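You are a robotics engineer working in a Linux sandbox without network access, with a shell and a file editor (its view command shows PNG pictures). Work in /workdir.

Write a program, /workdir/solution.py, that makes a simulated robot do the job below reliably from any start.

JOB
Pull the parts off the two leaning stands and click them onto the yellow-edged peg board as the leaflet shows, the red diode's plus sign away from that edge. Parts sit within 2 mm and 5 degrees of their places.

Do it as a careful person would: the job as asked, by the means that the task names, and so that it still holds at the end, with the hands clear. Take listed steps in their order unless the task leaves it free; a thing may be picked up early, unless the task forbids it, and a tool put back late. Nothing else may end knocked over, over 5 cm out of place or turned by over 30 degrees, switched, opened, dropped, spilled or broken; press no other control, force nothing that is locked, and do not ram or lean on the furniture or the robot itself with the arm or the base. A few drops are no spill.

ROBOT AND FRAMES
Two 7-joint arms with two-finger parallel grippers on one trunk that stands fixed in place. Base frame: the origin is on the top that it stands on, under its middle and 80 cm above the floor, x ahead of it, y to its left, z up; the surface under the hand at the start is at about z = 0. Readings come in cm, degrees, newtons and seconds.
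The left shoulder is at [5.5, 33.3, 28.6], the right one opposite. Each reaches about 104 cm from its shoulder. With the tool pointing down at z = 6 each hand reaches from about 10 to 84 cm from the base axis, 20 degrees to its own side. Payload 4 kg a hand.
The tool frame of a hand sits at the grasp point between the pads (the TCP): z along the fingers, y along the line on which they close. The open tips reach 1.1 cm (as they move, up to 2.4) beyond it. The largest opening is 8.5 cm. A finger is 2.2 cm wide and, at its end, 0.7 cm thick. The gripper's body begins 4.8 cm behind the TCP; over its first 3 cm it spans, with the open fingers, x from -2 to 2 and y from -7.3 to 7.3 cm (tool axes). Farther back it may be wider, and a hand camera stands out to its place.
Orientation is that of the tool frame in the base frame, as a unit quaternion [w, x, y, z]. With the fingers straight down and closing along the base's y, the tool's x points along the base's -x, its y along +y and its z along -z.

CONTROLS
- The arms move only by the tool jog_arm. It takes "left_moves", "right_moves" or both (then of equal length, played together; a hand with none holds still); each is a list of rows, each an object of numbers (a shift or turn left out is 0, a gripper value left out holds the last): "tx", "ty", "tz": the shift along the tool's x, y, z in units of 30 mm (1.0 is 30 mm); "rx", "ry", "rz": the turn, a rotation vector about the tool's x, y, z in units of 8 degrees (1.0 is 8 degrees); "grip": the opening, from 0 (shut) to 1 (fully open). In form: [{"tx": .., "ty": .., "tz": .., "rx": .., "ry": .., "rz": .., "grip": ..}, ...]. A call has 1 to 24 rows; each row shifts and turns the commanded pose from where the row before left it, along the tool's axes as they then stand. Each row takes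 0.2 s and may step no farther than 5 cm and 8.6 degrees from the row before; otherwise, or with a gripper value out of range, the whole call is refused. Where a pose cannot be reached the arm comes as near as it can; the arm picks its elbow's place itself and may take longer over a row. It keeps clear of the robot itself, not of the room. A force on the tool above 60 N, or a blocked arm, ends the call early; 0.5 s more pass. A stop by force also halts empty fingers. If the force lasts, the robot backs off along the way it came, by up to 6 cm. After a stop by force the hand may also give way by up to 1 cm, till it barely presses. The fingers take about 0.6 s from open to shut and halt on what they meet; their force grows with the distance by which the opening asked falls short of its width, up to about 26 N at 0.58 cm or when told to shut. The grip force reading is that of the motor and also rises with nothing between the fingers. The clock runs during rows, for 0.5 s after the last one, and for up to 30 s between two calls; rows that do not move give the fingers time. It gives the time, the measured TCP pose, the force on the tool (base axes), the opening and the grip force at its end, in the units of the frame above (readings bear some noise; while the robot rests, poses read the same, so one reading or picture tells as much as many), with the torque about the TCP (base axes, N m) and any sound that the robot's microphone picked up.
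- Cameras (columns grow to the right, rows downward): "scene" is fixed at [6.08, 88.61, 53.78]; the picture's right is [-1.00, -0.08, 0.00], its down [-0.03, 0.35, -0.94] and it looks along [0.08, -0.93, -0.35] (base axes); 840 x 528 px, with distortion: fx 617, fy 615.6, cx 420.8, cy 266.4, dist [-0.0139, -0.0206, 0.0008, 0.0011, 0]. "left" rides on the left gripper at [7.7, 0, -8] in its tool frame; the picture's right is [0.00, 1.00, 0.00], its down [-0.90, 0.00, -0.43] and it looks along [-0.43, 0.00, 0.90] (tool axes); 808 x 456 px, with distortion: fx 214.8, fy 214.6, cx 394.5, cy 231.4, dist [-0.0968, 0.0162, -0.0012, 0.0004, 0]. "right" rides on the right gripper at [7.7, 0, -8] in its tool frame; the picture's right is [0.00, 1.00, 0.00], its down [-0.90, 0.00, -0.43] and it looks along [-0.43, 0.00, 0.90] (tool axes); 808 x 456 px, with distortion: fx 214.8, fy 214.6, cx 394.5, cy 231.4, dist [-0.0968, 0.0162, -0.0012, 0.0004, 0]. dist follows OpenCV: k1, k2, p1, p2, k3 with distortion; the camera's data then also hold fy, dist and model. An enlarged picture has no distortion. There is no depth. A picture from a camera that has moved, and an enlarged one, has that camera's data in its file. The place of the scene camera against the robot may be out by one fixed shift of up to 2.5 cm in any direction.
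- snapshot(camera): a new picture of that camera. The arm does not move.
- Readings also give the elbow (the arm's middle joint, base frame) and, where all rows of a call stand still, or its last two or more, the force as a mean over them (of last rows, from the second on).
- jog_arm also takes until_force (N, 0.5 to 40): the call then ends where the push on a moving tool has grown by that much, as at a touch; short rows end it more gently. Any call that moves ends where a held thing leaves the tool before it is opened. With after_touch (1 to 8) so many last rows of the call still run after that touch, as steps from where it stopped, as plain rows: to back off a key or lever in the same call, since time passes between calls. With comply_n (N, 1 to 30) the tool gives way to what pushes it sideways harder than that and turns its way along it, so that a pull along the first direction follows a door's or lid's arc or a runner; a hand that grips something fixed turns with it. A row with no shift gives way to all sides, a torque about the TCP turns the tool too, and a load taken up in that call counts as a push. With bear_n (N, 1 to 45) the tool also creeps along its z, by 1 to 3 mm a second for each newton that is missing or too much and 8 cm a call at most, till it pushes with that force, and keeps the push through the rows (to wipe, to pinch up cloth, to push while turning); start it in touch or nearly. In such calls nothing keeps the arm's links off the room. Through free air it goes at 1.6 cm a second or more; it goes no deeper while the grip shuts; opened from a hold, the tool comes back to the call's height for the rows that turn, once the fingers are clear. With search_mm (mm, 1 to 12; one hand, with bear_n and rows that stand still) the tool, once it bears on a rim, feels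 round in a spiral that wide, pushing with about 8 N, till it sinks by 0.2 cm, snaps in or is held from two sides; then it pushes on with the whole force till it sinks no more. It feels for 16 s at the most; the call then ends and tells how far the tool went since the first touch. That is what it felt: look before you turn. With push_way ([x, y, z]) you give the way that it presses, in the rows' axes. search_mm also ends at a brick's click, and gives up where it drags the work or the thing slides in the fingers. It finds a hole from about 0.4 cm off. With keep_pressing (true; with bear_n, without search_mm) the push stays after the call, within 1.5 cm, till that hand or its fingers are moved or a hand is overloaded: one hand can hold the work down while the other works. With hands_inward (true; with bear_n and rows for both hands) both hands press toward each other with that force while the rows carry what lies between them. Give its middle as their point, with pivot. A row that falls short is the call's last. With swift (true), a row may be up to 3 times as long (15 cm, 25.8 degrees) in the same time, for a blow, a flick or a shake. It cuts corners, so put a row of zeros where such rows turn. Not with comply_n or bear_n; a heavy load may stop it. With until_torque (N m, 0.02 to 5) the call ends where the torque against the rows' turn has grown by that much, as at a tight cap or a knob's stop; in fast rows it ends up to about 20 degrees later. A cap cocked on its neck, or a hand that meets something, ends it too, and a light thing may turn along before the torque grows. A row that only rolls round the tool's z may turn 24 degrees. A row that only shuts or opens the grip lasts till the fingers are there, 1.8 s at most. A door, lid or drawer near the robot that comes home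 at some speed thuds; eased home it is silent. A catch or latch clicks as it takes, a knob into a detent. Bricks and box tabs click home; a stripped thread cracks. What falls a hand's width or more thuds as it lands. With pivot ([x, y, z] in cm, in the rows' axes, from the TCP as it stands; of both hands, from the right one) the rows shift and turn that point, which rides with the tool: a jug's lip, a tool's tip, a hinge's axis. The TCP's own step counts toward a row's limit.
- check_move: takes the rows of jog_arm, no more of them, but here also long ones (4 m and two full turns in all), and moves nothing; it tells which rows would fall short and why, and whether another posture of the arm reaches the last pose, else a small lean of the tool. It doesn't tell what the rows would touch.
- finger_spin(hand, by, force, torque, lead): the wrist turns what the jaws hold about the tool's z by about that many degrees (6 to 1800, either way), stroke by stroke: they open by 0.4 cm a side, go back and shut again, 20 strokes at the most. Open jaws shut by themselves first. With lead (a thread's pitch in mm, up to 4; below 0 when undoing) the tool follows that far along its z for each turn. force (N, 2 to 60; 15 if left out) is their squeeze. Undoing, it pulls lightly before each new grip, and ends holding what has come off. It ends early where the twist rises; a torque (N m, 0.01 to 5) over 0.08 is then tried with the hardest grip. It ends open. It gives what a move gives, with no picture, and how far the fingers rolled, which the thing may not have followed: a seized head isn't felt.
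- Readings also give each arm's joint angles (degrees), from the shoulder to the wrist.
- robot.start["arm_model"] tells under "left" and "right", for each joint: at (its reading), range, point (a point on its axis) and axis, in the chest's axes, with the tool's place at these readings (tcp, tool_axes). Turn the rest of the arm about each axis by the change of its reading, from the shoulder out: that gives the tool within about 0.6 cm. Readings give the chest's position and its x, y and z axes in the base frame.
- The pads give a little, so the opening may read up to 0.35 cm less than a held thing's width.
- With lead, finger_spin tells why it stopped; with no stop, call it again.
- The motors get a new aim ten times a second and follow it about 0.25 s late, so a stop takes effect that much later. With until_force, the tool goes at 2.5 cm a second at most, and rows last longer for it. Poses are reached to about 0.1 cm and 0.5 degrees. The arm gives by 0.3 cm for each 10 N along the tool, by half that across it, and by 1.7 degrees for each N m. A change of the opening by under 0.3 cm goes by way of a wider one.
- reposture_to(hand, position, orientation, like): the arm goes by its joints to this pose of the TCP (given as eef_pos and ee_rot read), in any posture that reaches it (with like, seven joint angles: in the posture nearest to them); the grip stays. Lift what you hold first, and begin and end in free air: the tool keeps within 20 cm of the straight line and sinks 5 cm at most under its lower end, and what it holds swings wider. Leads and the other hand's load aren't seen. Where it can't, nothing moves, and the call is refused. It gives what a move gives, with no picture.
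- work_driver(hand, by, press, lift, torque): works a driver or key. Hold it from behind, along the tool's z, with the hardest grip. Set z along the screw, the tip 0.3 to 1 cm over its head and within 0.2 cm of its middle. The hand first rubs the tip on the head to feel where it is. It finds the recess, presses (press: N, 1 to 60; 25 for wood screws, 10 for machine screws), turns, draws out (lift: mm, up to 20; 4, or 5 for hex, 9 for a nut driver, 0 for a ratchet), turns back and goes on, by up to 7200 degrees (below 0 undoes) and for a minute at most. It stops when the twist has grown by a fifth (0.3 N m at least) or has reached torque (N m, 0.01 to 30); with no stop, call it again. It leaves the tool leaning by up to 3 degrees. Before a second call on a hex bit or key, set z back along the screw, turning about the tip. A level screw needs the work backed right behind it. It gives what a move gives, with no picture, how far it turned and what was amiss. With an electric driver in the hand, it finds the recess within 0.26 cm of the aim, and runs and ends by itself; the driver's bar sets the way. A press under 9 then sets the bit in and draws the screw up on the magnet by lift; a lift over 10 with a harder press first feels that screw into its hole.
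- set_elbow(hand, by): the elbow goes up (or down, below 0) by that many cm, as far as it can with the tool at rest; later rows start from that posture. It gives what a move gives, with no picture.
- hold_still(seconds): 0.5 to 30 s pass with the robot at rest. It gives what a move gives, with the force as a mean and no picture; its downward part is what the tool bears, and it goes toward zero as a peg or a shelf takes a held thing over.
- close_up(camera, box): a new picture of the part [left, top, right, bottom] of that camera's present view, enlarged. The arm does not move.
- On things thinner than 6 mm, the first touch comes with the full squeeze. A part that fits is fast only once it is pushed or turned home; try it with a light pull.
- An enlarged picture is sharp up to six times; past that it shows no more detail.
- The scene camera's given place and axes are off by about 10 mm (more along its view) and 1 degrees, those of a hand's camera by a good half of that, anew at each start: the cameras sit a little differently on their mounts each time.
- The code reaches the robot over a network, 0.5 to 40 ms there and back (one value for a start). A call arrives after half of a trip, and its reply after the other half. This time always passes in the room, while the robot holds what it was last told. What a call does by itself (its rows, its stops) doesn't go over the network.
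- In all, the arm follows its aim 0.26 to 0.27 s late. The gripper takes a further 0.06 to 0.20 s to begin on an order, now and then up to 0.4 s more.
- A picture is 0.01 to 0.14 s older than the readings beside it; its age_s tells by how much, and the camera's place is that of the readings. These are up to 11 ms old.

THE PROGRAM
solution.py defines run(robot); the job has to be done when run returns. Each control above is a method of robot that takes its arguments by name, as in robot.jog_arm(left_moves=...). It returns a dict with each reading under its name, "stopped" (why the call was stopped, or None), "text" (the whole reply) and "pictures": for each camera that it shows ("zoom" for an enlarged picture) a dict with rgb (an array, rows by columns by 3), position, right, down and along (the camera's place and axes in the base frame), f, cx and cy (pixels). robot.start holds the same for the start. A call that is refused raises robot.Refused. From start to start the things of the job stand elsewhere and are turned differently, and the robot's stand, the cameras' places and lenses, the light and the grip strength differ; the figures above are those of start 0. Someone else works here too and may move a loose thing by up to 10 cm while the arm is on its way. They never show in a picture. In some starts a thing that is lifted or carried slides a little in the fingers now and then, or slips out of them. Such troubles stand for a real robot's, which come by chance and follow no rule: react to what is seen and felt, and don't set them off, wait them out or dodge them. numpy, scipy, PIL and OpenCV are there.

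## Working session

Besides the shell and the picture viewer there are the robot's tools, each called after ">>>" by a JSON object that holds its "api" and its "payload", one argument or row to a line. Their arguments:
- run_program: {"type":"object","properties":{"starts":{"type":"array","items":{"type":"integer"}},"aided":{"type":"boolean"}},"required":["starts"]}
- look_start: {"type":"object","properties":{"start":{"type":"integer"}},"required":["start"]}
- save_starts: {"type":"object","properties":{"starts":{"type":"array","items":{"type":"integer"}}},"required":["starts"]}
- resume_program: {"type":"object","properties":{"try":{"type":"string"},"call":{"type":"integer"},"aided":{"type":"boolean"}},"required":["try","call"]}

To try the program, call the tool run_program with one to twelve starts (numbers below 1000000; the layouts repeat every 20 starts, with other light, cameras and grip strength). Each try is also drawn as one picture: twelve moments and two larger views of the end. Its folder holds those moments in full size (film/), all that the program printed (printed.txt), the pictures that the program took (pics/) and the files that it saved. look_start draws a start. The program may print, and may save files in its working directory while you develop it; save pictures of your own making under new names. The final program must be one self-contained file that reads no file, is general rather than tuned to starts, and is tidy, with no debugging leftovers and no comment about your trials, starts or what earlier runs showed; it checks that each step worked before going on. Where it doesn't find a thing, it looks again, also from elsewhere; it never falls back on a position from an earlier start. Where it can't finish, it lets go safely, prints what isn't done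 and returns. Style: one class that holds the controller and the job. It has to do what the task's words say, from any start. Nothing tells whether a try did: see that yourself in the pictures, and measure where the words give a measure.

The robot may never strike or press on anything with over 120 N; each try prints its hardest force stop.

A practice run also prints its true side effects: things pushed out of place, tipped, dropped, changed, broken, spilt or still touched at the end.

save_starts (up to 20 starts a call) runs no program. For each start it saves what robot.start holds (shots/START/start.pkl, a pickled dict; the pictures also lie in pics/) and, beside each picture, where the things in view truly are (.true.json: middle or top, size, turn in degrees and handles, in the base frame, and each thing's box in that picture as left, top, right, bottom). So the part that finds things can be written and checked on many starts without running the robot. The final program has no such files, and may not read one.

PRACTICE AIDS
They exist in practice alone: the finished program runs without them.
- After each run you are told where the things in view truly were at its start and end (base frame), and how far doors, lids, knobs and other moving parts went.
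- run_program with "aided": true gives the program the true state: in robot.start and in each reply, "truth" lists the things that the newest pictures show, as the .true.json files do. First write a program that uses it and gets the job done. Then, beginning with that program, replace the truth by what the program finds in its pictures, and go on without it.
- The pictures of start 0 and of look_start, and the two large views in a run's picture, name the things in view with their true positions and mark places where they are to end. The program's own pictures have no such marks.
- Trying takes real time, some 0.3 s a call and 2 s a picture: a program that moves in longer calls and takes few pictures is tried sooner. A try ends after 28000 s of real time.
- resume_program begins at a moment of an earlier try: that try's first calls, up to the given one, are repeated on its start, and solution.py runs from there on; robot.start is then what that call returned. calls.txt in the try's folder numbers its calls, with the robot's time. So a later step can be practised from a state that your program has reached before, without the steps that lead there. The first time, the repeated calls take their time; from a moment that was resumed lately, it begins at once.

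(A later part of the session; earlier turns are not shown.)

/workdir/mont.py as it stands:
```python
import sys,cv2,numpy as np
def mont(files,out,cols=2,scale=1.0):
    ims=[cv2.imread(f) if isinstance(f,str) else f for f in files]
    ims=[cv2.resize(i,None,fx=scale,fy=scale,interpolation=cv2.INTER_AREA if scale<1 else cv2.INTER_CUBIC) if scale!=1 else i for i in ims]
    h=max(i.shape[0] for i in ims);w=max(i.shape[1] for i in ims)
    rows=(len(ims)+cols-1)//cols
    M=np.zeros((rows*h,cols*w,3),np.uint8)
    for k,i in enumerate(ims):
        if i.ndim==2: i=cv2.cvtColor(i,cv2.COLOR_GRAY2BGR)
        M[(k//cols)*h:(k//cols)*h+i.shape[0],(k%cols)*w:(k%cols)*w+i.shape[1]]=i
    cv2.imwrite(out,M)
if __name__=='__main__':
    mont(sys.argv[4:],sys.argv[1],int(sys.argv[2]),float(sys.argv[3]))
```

```bash
cd /workdir && ls && cat src/a_geo.py
```

```text
base.py
cal0.py
cal1.py
dev.py
devlib.py
f0.txt
f1.txt
feas.py
feas2.py
geo.pkl
geo1.py
geo2.py
kin.py
mont.py
pics
runs
shots
solution.py
src
start0
t1.py
truth.py
util.py
v
"""Builds the leaflet's press-stud circuit on the yellow-edged peg board.

Lengths are in cm and poses are 4 x 4 matrices.  A peg plate (the board or a
stand) has its origin amid its pegs, level with the rims of its octagonal holes;
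x counts the columns and y the rows.  The board's yellow edge runs before row 0.
A part has its origin amid its underside and x along its length.
"""
from itertools import product
from types import SimpleNamespace as Record

import cv2
import numpy as np
from scipy.ndimage import gaussian_filter1d
from scipy.optimize import least_squares, linear_sum_assignment
from scipy.spatial.transform import Rotation

PITCH = 2.8  # from peg to peg
THICK = 0.65  # a part's body, and so one level of the circuit
SEAT = 0.11  # a plate's top, over the rims of its holes
BOARD_HEIGHT, BOARD_HOLES = 1.08, (6, 6)
STAND_HEIGHT, STAND_HOLES, STAND_TILT = 8.6, (4, 7), 38
LEAFLET_TILT = 62

# The leaflet's steps: kind, column, row, level, heading.  The diode's plus sign is at its -x end.
CIRCUIT = [
    ("supply", 0.5, 1, 0, 90), ("fuse", 4, 0, 0, 0), ("sounder", 4, 3, 0, 90),
    ("resistor", 6, 1, 0, 90), ("long link", 3, 6, 0, 0), ("medium link", 6, 5, 0, 90),
    ("medium link", 2, 0, 1, 0), ("long link", 1, 4, 1, 90), ("diode", 6, 3, 1, -90),
    ("medium link", 4, 5, 1, 90), ("medium link", 4, 1, 1, 90),
    ("short link", 5.5, 6, 1, 0), ("short link", 5.5, 0, 1, 0),
]

HANDS = ("left", "right")
UP = np.array([0.0, 0.0, 1.0])
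DOWN = np.diag([-1.0, 1.0, -1.0, 1.0])  # the fingers straight down, the camera on the -x side
FULL_OPENING = 8.5
UPPER_ARM, FOREARM, WRIST_TO_TCP = 42.1, 31.4, 31.0
SWIVELS = np.radians([0, -20, 20, -40, 40])  # of the elbow, from its highest place


# ---------------------------------------------------------------- poses

def unit(v):
    return v / (np.linalg.norm(v, axis=-1, keepdims=True) + 1e-12)


def nudge(v):
    """Poses from shifts and rotation vectors, six numbers each."""
    v = np.array(v, float)
    pose = np.tile(np.eye(4), v.shape[:-1] + (1, 1))
    pose[..., :3, :3] = Rotation.from_rotvec(v[..., 3:]).as_matrix()
    pose[..., :3, 3] = v[..., :3]
    return pose


def shift(x, y, z):
    return nudge([x, y, z, 0, 0, 0])


def turn(axis, degrees):
    return nudge(np.eye(6)[3 + "xyz".index(axis)] * np.radians(degrees))


def offset(a, b):
    """The shift and rotation vector from pose a to pose b, in a's axes."""
    step = np.linalg.inv(a) @ b
    return np.concatenate([step[..., :3, 3], Rotation.from_matrix(step[..., :3, :3]).as_rotvec()], -1)


def transform(pose, points):
    return np.asarray(points, float) @ np.swapaxes(pose[..., :3, :3], -1, -2) + pose[..., None, :3, 3]


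def line(a, b, step, spin=0):
    """Poses from just after a up to b, at most a step or 8 degrees apart; spin adds full turns."""
    move = offset(a, b)
    total = np.linalg.norm(a[:3, :3] @ move[3:] + 2 * np.pi * spin * UP) + 0.5 * abs(spin)
    count = int(max(np.linalg.norm(move[:3]) / step, total / np.radians(7.5))) + 1
    share = np.arange(1, count + 1)[:, None] / count
    poses = a @ nudge(share * move)
    poses[:, :3, :3] = Rotation.from_rotvec(share * 2 * np.pi * spin * UP).as_matrix() @ poses[:, :3, :3]
    return poses


def rows_through(start, poses):
    """The rows of jog_arm that lead from a pose through the given ones."""
    steps = offset(np.concatenate([[start], poses[:-1]]), poses) / np.repeat([3, np.radians(8)], 3)
    return [dict(zip(("tx", "ty", "tz", "rx", "ry", "rz"), step)) for step in steps.tolist()]


def grid(xs, ys, z=0.0):
    x, y = np.meshgrid(xs, ys)
    return np.stack([x, y, np.full(x.shape, z)], -1)


def lattice(columns, rows):
    """A centred lattice of the pegs' pitch."""
    return grid(np.arange(columns) - (columns - 1) / 2, np.arange(rows) - (rows - 1) / 2) * PITCH


# ---------------------------------------------------------------- the parts

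def contour(corners, height, foot):
    """Points along a polygon: x, y, z, the normal that leaves the part's face, and the z of the
    edge that shows when this normal points at the camera (nan if then it is hidden)."""
    corners, points = np.array(corners, float), []
    for a, b in zip(corners, np.roll(corners, -1, 0)):
        count = max(1, round(np.linalg.norm(b - a) / 0.25))
        x, y = unit(b - a)
        points += [[*(a + (b - a) * (i + 0.5) / count), height, y, -x, foot] for i in range(count)]
    return np.array(points)


def disc(x, y, radius=0.41, height=THICK + 0.02):
    angles = np.arange(12) * -np.pi / 6
    return contour(np.c_[x + radius * np.cos(angles), y + radius * np.sin(angles)], height, np.nan)


def make_link(count):
    studs = lattice(count, 1)[0, :, 0]
    end = studs[-1] + 0.68
    side = [(x + dx, y) for x in studs for dx, y in ((-0.8, -0.49), (-0.33, -0.69), (0.33, -0.69), (0.8, -0.49))]
    side = np.array([(-end, -0.3)] + side[1:-1] + [(end, -0.3)])
    edges = [contour(np.r_[side, -side], THICK - 0.04, 0.08)] + [disc(x, 0) for x in studs]
    return Record(half=np.array([end, 0.69]), tone="green", edges=np.concatenate(edges), label=None,
                  bump=([-end + 0.4, -0.25, 0], [end - 0.4, 0.25, 1.0]), holds=[PITCH] * (count > 2))


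def make_card(tone, label, width=1.03, studs=((-PITCH, 0), (PITCH, 0)), marks=(),
              bump=([-0.7, -0.7, 0], [0.7, 0.7, 1.3])):
    inner = width - 0.11
    side = np.array([(-3.7, 0.53 - inner), (-3.16, -inner), (3.16, -inner), (3.7, 0.53 - inner)])
    face = contour(np.r_[side, -side], THICK, THICK)
    face = face[~np.all((face[:, :2] > bump[0][:2]) & (face[:, :2] < np.add(bump[1][:2], 0.3)), axis=1)]
    edges = np.concatenate([face] + [disc(*stud) for stud in studs] + list(marks))
    return Record(half=np.array([3.8, width]), tone=tone, edges=edges, label=label, bump=bump, holds=[2.0])


# half: half length and width; tone: what sets the face off in a picture; label: the middle and
# half size of a printed patch whose like at the other end is blank; bump: what stands up from the
# face; holds: places to grip besides the middle.  Each is looked for before those it might pass for.
KINDS = {
    "supply": make_card("warm", (-2.8, -1.4, 0.5, 0.5), 2.37, [(-2.8, -1.4), (2.8, -1.4), (-2.8, 1.4)],
                        bump=([-2.2, -0.35, 0], [3.5, 2.3, 2.8])),
    "fuse": make_card("warm", (-1.5, -0.3, 0.8, 0.4), marks=[disc(0, 0)]),
    "diode": make_card("warm", (0.85, 0, 0.3, 0.3)),
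    "sounder": make_card("dark", (-2.05, -0.55, 0.35, 0.2), marks=[disc(0, 0, 0.68, THICK + 0.35)]),
    "resistor": make_card("dark", (-1.75, -0.52, 0.6, 0.18)),
    "long link": make_link(5),
    "medium link": make_link(3),
    "short link": make_link(2),
}


def seats(step):
    """The poses on the board that fulfil a step of the circuit."""
    kind, column, row, level, heading = step
    pose = shift((column - 3) * PITCH, (row - 3) * PITCH, SEAT + level * THICK) @ turn("z", heading)
    return [pose] if KINDS[kind].label else [pose, pose @ turn("z", 180)]


# ---------------------------------------------------------------- pictures
# A view holds a picture (rgb), its lens (f, centre, dist) and the camera's pose.

def project(view, points):
    local = (points - view.pose[:3, 3]) @ view.pose[:3, :3]
    flat = np.clip(local[..., :2] / np.maximum(local[..., 2:], 1e-3), -50, 50)
    r2 = (flat ** 2).sum(-1, keepdims=True)
    return view.f * flat * (1 + view.dist[0] * r2 + view.dist[1] * r2 ** 2) + view.centre


def sample(view, image, points):
    """The image's values where the view shows a two-dimensional array of points; nan outside."""
    pixels = project(view, points).astype(np.float32)
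    return cv2.remap(image, pixels[..., 0], pixels[..., 1], cv2.INTER_LINEAR, borderValue=(np.nan,) * 3)


def rectify(view, image, plane, half, scale):
    """The image as it would look from straight over a plane, at scale pixels to the cm."""
    xs, ys = (np.arange(-round(h * scale), round(h * scale) + 1) / scale for h in half)
    return sample(view, image, transform(plane, grid(xs, ys)))


def toned(view, tone):
    """A channel in which the named colour is high."""
    red, green, blue = cv2.split(view.rgb.astype(np.float32))
    total = red + green + blue + 15
    if tone == "dark":
        return -0.25 * np.log(total)
    return {"green": green - red, "warm": red - blue, "yellow": np.minimum(red, green) - blue}[tone] / total


def misfit(pose, marks):
    """How far the rays to marks pass from their points on a body at a pose in the camera's axes."""
    local = np.linalg.inv(pose)
    eye, rays = local[:3, 3], marks[:, 5:] @ local[:3, :3].T
    hits = eye + rays * ((marks[:, 2] - eye[2]) / rays[:, 2])[:, None]
    return ((hits - marks[:, :3])[:, :2] * marks[:, 3:5]).sum(1)


def sightings(view, pose, points, normals, seen):
    """Marks for misfit: points of a body, the directions that count, and the rays to where they showed."""
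    return np.c_[points, normals, transform(np.linalg.inv(view.pose) @ pose, seen)]


def adjust(view, expected, pose, marks, noise, leeway):
    """The pose that best explains the marks, held to the expected one by a leeway in cm and degrees."""
    base = np.linalg.inv(view.pose) @ expected
    leeway = np.r_[leeway[:3], np.radians(leeway[3:])]
    fit = least_squares(lambda v: np.r_[misfit(base @ nudge(v), marks) / noise, v / leeway],
                        offset(expected, pose), loss="cauchy", x_scale=np.repeat([1, 0.1], 3), max_nfev=25)
    return expected @ nudge(fit.x), np.abs(fit.fun[:-6]) * noise


def find_holes(view, pose, holes, radius):
    """Which of the holes of a plate show within a radius of their places, and where in its plane."""
    scale, size, half = 20, 26, np.abs(holes).max(0)[:2].round() + 4
    x, y, _ = np.abs(np.moveaxis(grid(*[np.arange(-size, size + 1) / scale] * 2), -1, 0))
    rim = np.exp(-((np.maximum(np.maximum(x, y), (x + y) / 2 ** 0.5) - 0.97) / 0.07) ** 2)
    top = np.nan_to_num(rectify(view, view.grey, pose, half, scale))
    lines = np.minimum(cv2.morphologyEx(top, cv2.MORPH_TOPHAT, np.ones((5, 5))), 60)
    match = cv2.matchTemplate(lines, rim.astype(np.float32), cv2.TM_CCOEFF_NORMED)
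    reach, found, seen = round(radius * scale), [], []
    for index, hole in enumerate(holes):
        left, upper = np.round((hole[:2] + half) * scale).astype(int) - size - reach
        window = match[upper:upper + 2 * reach + 1, left:left + 2 * reach + 1]
        _, score, _, (u, v) = cv2.minMaxLoc(window)
        if score > 0.38 and 0 < min(u, v) and max(u, v) < 2 * reach:
            fine = [summit(*window[v, u - 1:u + 2]), summit(*window[v - 1:v + 2, u])]
            found.append(index)
            seen.append([*((np.array([left + u, upper + v]) + size + fine) / scale - half), 0])
    return found, np.array(seen)


def summit(before, middle, after):
    """The place of a parabola's top, from three samples a unit apart."""
    return np.clip((after - before) / (2 * (2 * middle - before - after) + 1e-9), -0.5, 0.5)


def fit_plate(view, expected, shape, radius, leeway):
    """A plate's pose from its holes and the marks that agree with it, or None."""
    pose, holes = expected, lattice(*shape).reshape(-1, 3)
    for reach in (radius, max(0.3, radius / 2), 0.2):
        found, seen = find_holes(view, pose, holes, reach)
        if len(found) < 4:
            return None
        marks = np.concatenate([sightings(view, pose, holes[found], [axis] * len(found), seen) for axis in np.eye(2)])
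        pose, misses = adjust(view, expected, pose, marks, reach / 10, leeway)
    good = misses.reshape(2, -1).max(0) < 0.06
    return Record(pose=pose, count=good.sum(), marks=marks[np.tile(good, 2)]) if good.sum() >= 4 else None


def recentre(view, pose, shape):
    """A plate's pose moved by whole pegs, if that takes in clearly more of the holes in view."""
    wide = lattice(shape[0] + 6, shape[1] + 6)
    present = np.zeros(wide.shape[:2])
    present.flat[find_holes(view, pose, wide.reshape(-1, 3), 0.2)[0]] = 1
    counts = np.lib.stride_tricks.sliding_window_view(present, shape[::-1]).sum((2, 3))
    counts[3, 3] += 1.5
    row, column = np.unravel_index(counts.argmax(), counts.shape)
    return pose @ shift((column - 3) * PITCH, (row - 3) * PITCH, 0)


def find_plate(view, guess, shape):
    """A plate's fit from a rough guess, if most of it shows."""
    loose = (2, 2, 2, 3, 3, 10)
    fit = fit_plate(view, guess, shape, 1.3, loose)
    fit = fit and fit_plate(view, recentre(view, fit.pose, shape), shape, 0.4, loose)
    return fit if fit and fit.count >= 0.33 * np.prod(shape) else None


def find_board(view):
    """The fit of the plate that lies beside a long yellow strip, or None."""
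    scale, half = 5, np.array([50, 60])
    plane = shift(*view.pose[:2, 3], BOARD_HEIGHT)
    yellow = np.nan_to_num(rectify(view, toned(view, "yellow"), plane, half, scale)) > 0.16
    fits = []
    for outline in cv2.findContours(yellow.astype(np.uint8), cv2.RETR_EXTERNAL, cv2.CHAIN_APPROX_NONE)[0]:
        middle, size, angle = cv2.minAreaRect(outline)
        if 13 < max(size) / scale < 24 and min(size) / scale < 3:
            strip = plane @ shift(*(np.array(middle) / scale - half), 0) @ turn("z", angle + 90 * (size[1] > size[0]))
            for side in (0, 180):
                fit = find_plate(view, strip @ turn("z", side) @ shift(0, 10.55, 0), BOARD_HOLES)
                if fit and abs(offset(fit.pose, strip)[1] + 10.55) < 1:
                    fits.append(fit)
    return max(fits, key=lambda fit: fit.count, default=None)


def stand_guesses(view, board):
    """Poses around the board at which dark holes and light bars alternate as on a stand, likeliest first."""
    scale, half, border = 3, 36, 12
    shade = cv2.GaussianBlur(toned(view, "dark"), (0, 0), 0.8)
    points = grid(lattice(4, 1)[0, :, 0], lattice(1, 15)[:, 0, 1] / 2)
    slope = shift(0, 0, STAND_HEIGHT) @ turn("x", STAND_TILT)
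    layers = [rectify(view, shade, shift(*board[:2, 3], z), [half + border] * 2, scale)
              for z in transform(slope, points[:, 0])[:, 2]]
    headings, side, scores = np.arange(-120, -59, 3), 2 * half * scale + 1, []
    for heading in headings:
        places = np.round((transform(turn("z", heading) @ slope, points)[..., :2] + border) * scale).astype(int)
        dark = np.array([[layer[v:v + side, u:u + side] for u, v in row] for layer, row in zip(layers, places)])
        contrast = dark[1::2] - np.maximum(dark[:-1:2], dark[2::2])
        scores.append(np.nan_to_num(np.clip(contrast, -0.03, 0.08)).mean((0, 1)))
    best, guesses = np.max(scores, 0), []
    for _ in range(5):
        u, v = cv2.minMaxLoc(best)[3]
        heading = headings[np.argmax([score[v, u] for score in scores])]
        guesses.append(shift(*(board[:2, 3] + np.array([u, v]) / scale - half), 0) @ turn("z", heading) @ slope)
        cv2.circle(best, (u, v), 12 * scale, -1, -1)
    return guesses


def find_leaflet(views, board):
    """The leaning plane behind the board on which two views agree best."""
    images = [cv2.GaussianBlur(view.grey, (0, 0), 1) - cv2.GaussianBlur(view.grey, (0, 0), 4) for view in views]
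    sheet = grid(np.arange(-22, 22, 0.4), np.arange(0, 22, 0.4))

    def agreement(plane):
        a, b = (np.nan_to_num(np.tanh(sample(view, image, transform(plane, sheet)) / 15))
                for view, image in zip(views, images))
        return (a * b).sum()

    return max((shift(board[0, 3] + distance, board[1, 3], 0) @ turn("z", heading) @ turn("x", LEAFLET_TILT)
                for distance in np.arange(11, 36, 0.5) for heading in np.arange(-104, -75, 2)), key=agreement)


def visible_edges(view, kind, pose):
    """The points and normals of a part's edges as they show from the camera."""
    edges = kind.edges.copy()
    eye = (np.linalg.inv(pose) @ view.pose)[:3, 3]
    facing = (unit(eye - edges[:, :3])[:, :2] * edges[:, 3:5]).sum(1)
    edges[:, 2] = np.where(facing > 0.3 * np.isnan(edges[:, 5]), edges[:, 5], edges[:, 2])
    edges = edges[~np.isnan(edges[:, 2])]
    return edges[:, :3], np.c_[edges[:, 3:5], np.zeros(len(edges))]


def likeness(view, kind, poses, reach):
    """For each of many poses, the share of a part's edges at which its colour ends within reach."""
    image, (points, normals) = toned(view, kind.tone), visible_edges(view, kind, poses[len(poses) // 2])
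    inner, *outer = (sample(view, image, transform(poses, points + normals * depth))
                     for depth in (-reach, *np.arange(0.05 - reach, reach + 0.06, 0.08)[1:]))
    return np.nan_to_num(np.clip((inner - np.min(outer, 0)) / 0.08, 0, 1)).mean(1)


def fit_part(view, kind, expected, leeway, guess=None):
    """A part's pose from its edges, and the share of those in view that agree with it."""
    image, pose = toned(view, kind.tone), expected if guess is None else guess
    for reach in (0.3, 0.15, 0.1):
        points, normals = visible_edges(view, kind, pose)
        depths = np.arange(-reach - 0.06, reach + 0.061, 0.015)
        profiles = sample(view, image, transform(pose, points[:, None] + normals[:, None] * depths[:, None]))
        shown = ~np.isnan(profiles).any(1)
        drops = -gaussian_filter1d(np.nan_to_num(profiles), 1.5, order=1, mode="nearest")
        at = (drops * np.exp(-0.7 * (depths / reach) ** 2))[:, 1:-1].argmax(1) + 1
        around = [drops[np.arange(len(at)), at + i] for i in (-1, 0, 1)]
        strong = shown & (around[1] > 0.005)
        if strong.sum() < 15:
            return expected, 0.0
        seen = points + normals * (depths[at] + 0.015 * summit(*around))[:, None]
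        marks = sightings(view, pose, points, normals[:, :2], seen)[strong]
        pose, misses = adjust(view, expected, pose, marks, max(0.04, reach / 4), leeway)
    return pose, (misses < 0.05).sum() / max(shown.sum(), 0.6 * len(shown))


def read_heading(view, kind, pose):
    """The pose, or the same turned end for end, as the part's printed label tells."""
    if not kind.label:
        return pose
    x, y, length, width = kind.label
    patch = grid(x + np.linspace(-length, length, 25), y + np.linspace(-width, width, 15), THICK)
    image = toned(view, kind.tone)
    return max((pose, pose @ turn("z", 180)), key=lambda p: np.nanstd(sample(view, image, transform(p, patch))))
```

```bash
cd /workdir && cat dev.py t1.py truth.py && cat feas2.py
```

```text
import pickle,glob,json,sys,os,time
src=''.join(open(f).read() for f in sorted(glob.glob('/workdir/src/[a-w]_*.py')))
exec(compile(src,'core','exec'))
from mont import mont
np.set_printoptions(precision=2,suppress=True,linewidth=200)
def mkview(pic,mount=np.eye(4)):
    T=np.eye(4);T[:3,:3]=Rotation.from_matrix(np.c_[pic['right'],pic['down'],pic['along']]).as_matrix();T[:3,3]=pic['position']
    return Record(rgb=pic['rgb'],grey=pic['rgb'].mean(2,dtype=np.float32),f=np.array([pic['f'],pic.get('fy',pic['f'])]),centre=np.array([pic['cx'],pic['cy']])-.5,dist=pic.get('dist',(0,0)),given=T,pose=T@mount)
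def draw(view,items,zoom=1,crop=None):
    im=cv2.resize(view.rgb[...,::-1],None,fx=zoom,fy=zoom,interpolation=cv2.INTER_CUBIC)
    allp=[]
    for it in items:
        if it[0] in KINDS: P=transform(it[1],visible_edges(view,KINDS[it[0]],it[1])[0])
        else: P=transform(it[1],lattice(*it[0]).reshape(-1,3))
        px=(project(view,P)+.5)*zoom-.5;allp.append(px)
        for p in px:
            if abs(p).max()<1e4: cv2.circle(im,tuple(np.round(p*8).astype(int)),10 if it[0] in KINDS else 20,it[2] if len(it)>2 else (0,0,255),-1,cv2.LINE_AA,3)
    if crop:
        p=np.concatenate(allp);a=np.maximum(p.min(0)-crop,0).astype(int);b=(p.max(0)+crop).astype(int);im=im[a[1]:b[1],a[0]:b[0]]
    return im
def six(T): 
    return np.r_[T[:3,3],Rotation.from_matrix(T[:3,:3]).as_euler('ZYX',degrees=True)]
def dv(a,b):
    v=offset(a,b);return np.r_[v[:3],np.degrees(v[3:])]
from dev import *
import truth
for s in range(20):
    st=pickle.load(open(f'shots/{s}/start.pkl','rb'));b=[t for t in truth.load(s) if 'yellow' in t['name']][0]
    out=[]
    for h in('left','right'):
        v=mkview(st['pictures'][h]);t=time.time();f=find_board(v)
        out.append((h,f and (f.count,six(f.pose)),round(time.time()-t,1)))
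    print(s,b['centre'],b['yaw'],out)
import json,pickle,sys
def load(s):
    out={}
    for c in ['scene','right','left']:
        for t in json.load(open(f'shots/{s}/pics/000_{c}.true.json'))['things']:
            out[(t['name'],tuple(t.get('centre',t.get('top',()))))]=t
    return list(out.values())
if __name__=='__main__':
  for s in range(20):
    st=pickle.load(open(f'shots/{s}/start.pkl','rb'))
    print('---',s,'L',st['left_eef_pos'],st['left_ee_rot'],'R',st['right_eef_pos'],st['right_ee_rot'],'chest',st['chest position'],'scene',st['pictures']['scene']['position'], 'f',st['pictures']['right']['f'],st['pictures']['left']['f'])
    for t in sorted(load(s),key=lambda t:(t['name'],t.get('centre',[0,0])[1])):
        print('   ',t['name'],t.get('centre'),t.get('size'),t.get('yaw'),t.get('tilt'), {k:v for k,v in t.items() if k not in('name','centre','size','yaw','tilt','box','foot_top_z')} or '')
from devlib import *
import truth,sys
from feas import pose,boxp,env_clear,seg,layout,obstacles,PLAN,SRC
def hand_balls(w):
    k=5.4+0.12*w
    b=[(sx*x,sy*y,z,r) for x,y,z,r in((.5,w/2+.7,-1,.8),(.6,w/2+2.3,-2.4,.9),(.9,(k+w/2+2.3)/2,-4.6,1),(1.1,k,-6.7,.95),(1,k-1.3,-8.2,1.1)) for sx in(-1,1) for sy in(-1,1)]
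    b+=[(0,0,z,4.) for z in(-12,-15,-18,-21,-24,-27)]+[(0,0,-31,4.6),(-3.3,0,-9.5,2.3),(5,0,-11.5,1.3)]
    b+=[(x,s*y,z,2.3) for x,y,z in((7.9,1.2,-9.4),(6,2.8,-15)) for s in(-1,1)]
    return np.array(b)
BODY=[((6,33,0),(6,33,29),4.8),((6,-33,0),(6,-33,29),4.8),((0,0,0),(0,0,4),4.),((-1,0,8),(-14,0,80),1.5)]
def selfc(T,w):
    B=hand_balls(w);P=B[:,:3]@T[:3,:3].T+T[:3,3]
    return min((seg(P,a,b)-B[:,3]-r).min() for a,b,r in BODY)
def reach(arm,T,w,O):
    B=hand_balls(w);P=B[:,:3]@T[:3,:3].T+T[:3,3]
    Q=arm.postures(T[:3,3],T[:3,:3])
    if not len(Q): return -8
    pts=arm.forward(Q)[2]
    c2=(seg(P[None],pts[:,None,1],pts[:,None,3])-B[:,3]-4.7).min(1)
    F=pts[:,3,None]+np.linspace(0,1,7)[:,None]*(pts[:,5]-pts[:,3])[:,None]
    c3=np.min([(seg(F,a,b)-4.3-r).min(1) for a,b,r in BODY],0)
    c4=env_clear(F,4.5,O)
    return np.minimum(np.minimum(c2,c3),c4).max()
LEN=dict(supply=7.7,fuse=7.6,sounder=7.6,resistor=7.6,diode=7.6,medium=7,short=4.2,long=12.6)
def grasps(kind):
    out={}
    for yaw in(0,180,90,270):
        if yaw%180 and kind=='long': continue
        for th in(0,-12,12,24,36,46):
            s=np.radians(th);R=rz(yaw)@ry(th)@DOWN
            tip=np.array([-np.sign(th)*min(1.1,abs(th)/20)*np.cos(s)*.8,0,-.5+1.1*abs(np.sin(s))])
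            w=LEN[kind]+.8 if yaw%180 else {'supply':4.7,'long':1.4,'medium':1.4,'short':1.4}.get(kind,2.05)+.8
            ext=np.interp(w,[0,2.1,3.4,4.65,6,8.5],[2.4,2.43,2.32,2.14,1.89,1.11])+(.25 if w>7 else 0)
            out[yaw,th]=(pose(rz(yaw)@tip-ext*R[:,2],R),w)
    return out
if __name__=='__main__':
  for s in map(int,sys.argv[1:]):
    st=pickle.load(open(f'shots/{s}/start.pkl','rb'));arms={h:Arm(st,h) for h in('left','right')}
    B,S,L=layout(s);O=obstacles(S,L)
    def ok(h,T,w,n):
        Bl=hand_balls(w)
        e=env_clear(Bl[:,:3]@T[:3,:3].T+T[:3,3],Bl[:,3],O)
        if e<.3: return 'E'
        if min(selfc(T,w),selfc(pose(n)@T,w))<.4: return 'S'
        r=reach(arms[h],T,w,O)
        if r>.4: r=reach(arms[h],pose(n+[0,0,3])@T,w,O)
        return '.' if r>.4 else 's' if r!=-8 else 'R'
    picks={}
    for i,(k,si,c,r) in enumerate(SRC):
        P=S[si]@pose([(c-2)*2.8,(r-3.5)*2.8,.76],rz(90))
        picks[i]={(h,)+key:ok(h,P@G,w,P[:3,2]*.8) for h in arms for key,(G,w) in grasps(k).items()}
    print('==',s,B[:3,3],[T[:2,3] for T in S])
    for i,p in picks.items():
        good=[(k[0][0],)+k[1:] for k,v in p.items() if v=='.']
        if len(good)<5: print('   pick',SRC[i],good)
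    for k,c,r,a,lv in PLAN:
        G=grasps(k);src=[i for i in picks if SRC[i][0]==k]
        def solve(shift):
            res=[]
            for aa in ((a,a+180) if k in('long','medium','short') else (a,)):
                P=pose(shift)@B@pose([(c-3)*2.8,(r-3)*2.8,.11+.65*lv],rz(aa))
                for key in picks[src[0]]:
                    ii=[i for i in src if picks[i][key]=='.']
                    if ii and ok(key[0],P@G[key[1:]][0],G[key[1:]][1],P[:3,2])=='.': res+=[(abs(key[2])+(20 if key[1]%180 else 0),key[0][0],key[1],key[2],i) for i in ii]
            return {i:min([x[:4] for x in res if x[4]==i],default=None) for i in src}
        best=solve([0,0,0])
        if any(v is None or v[0]>24 for v in best.values()): print('   ',k,c,r,{i:v and v[1:] for i,v in best.items()})
        if all(v is None for v in best.values()):
            print('        shifted:',[(sh,min([v for v in solve(list(sh)+[0]).values() if v],default=None)) for sh in((0,2),(0,-2),(4,0),(-4,0),(3,2),(3,-2))])
```

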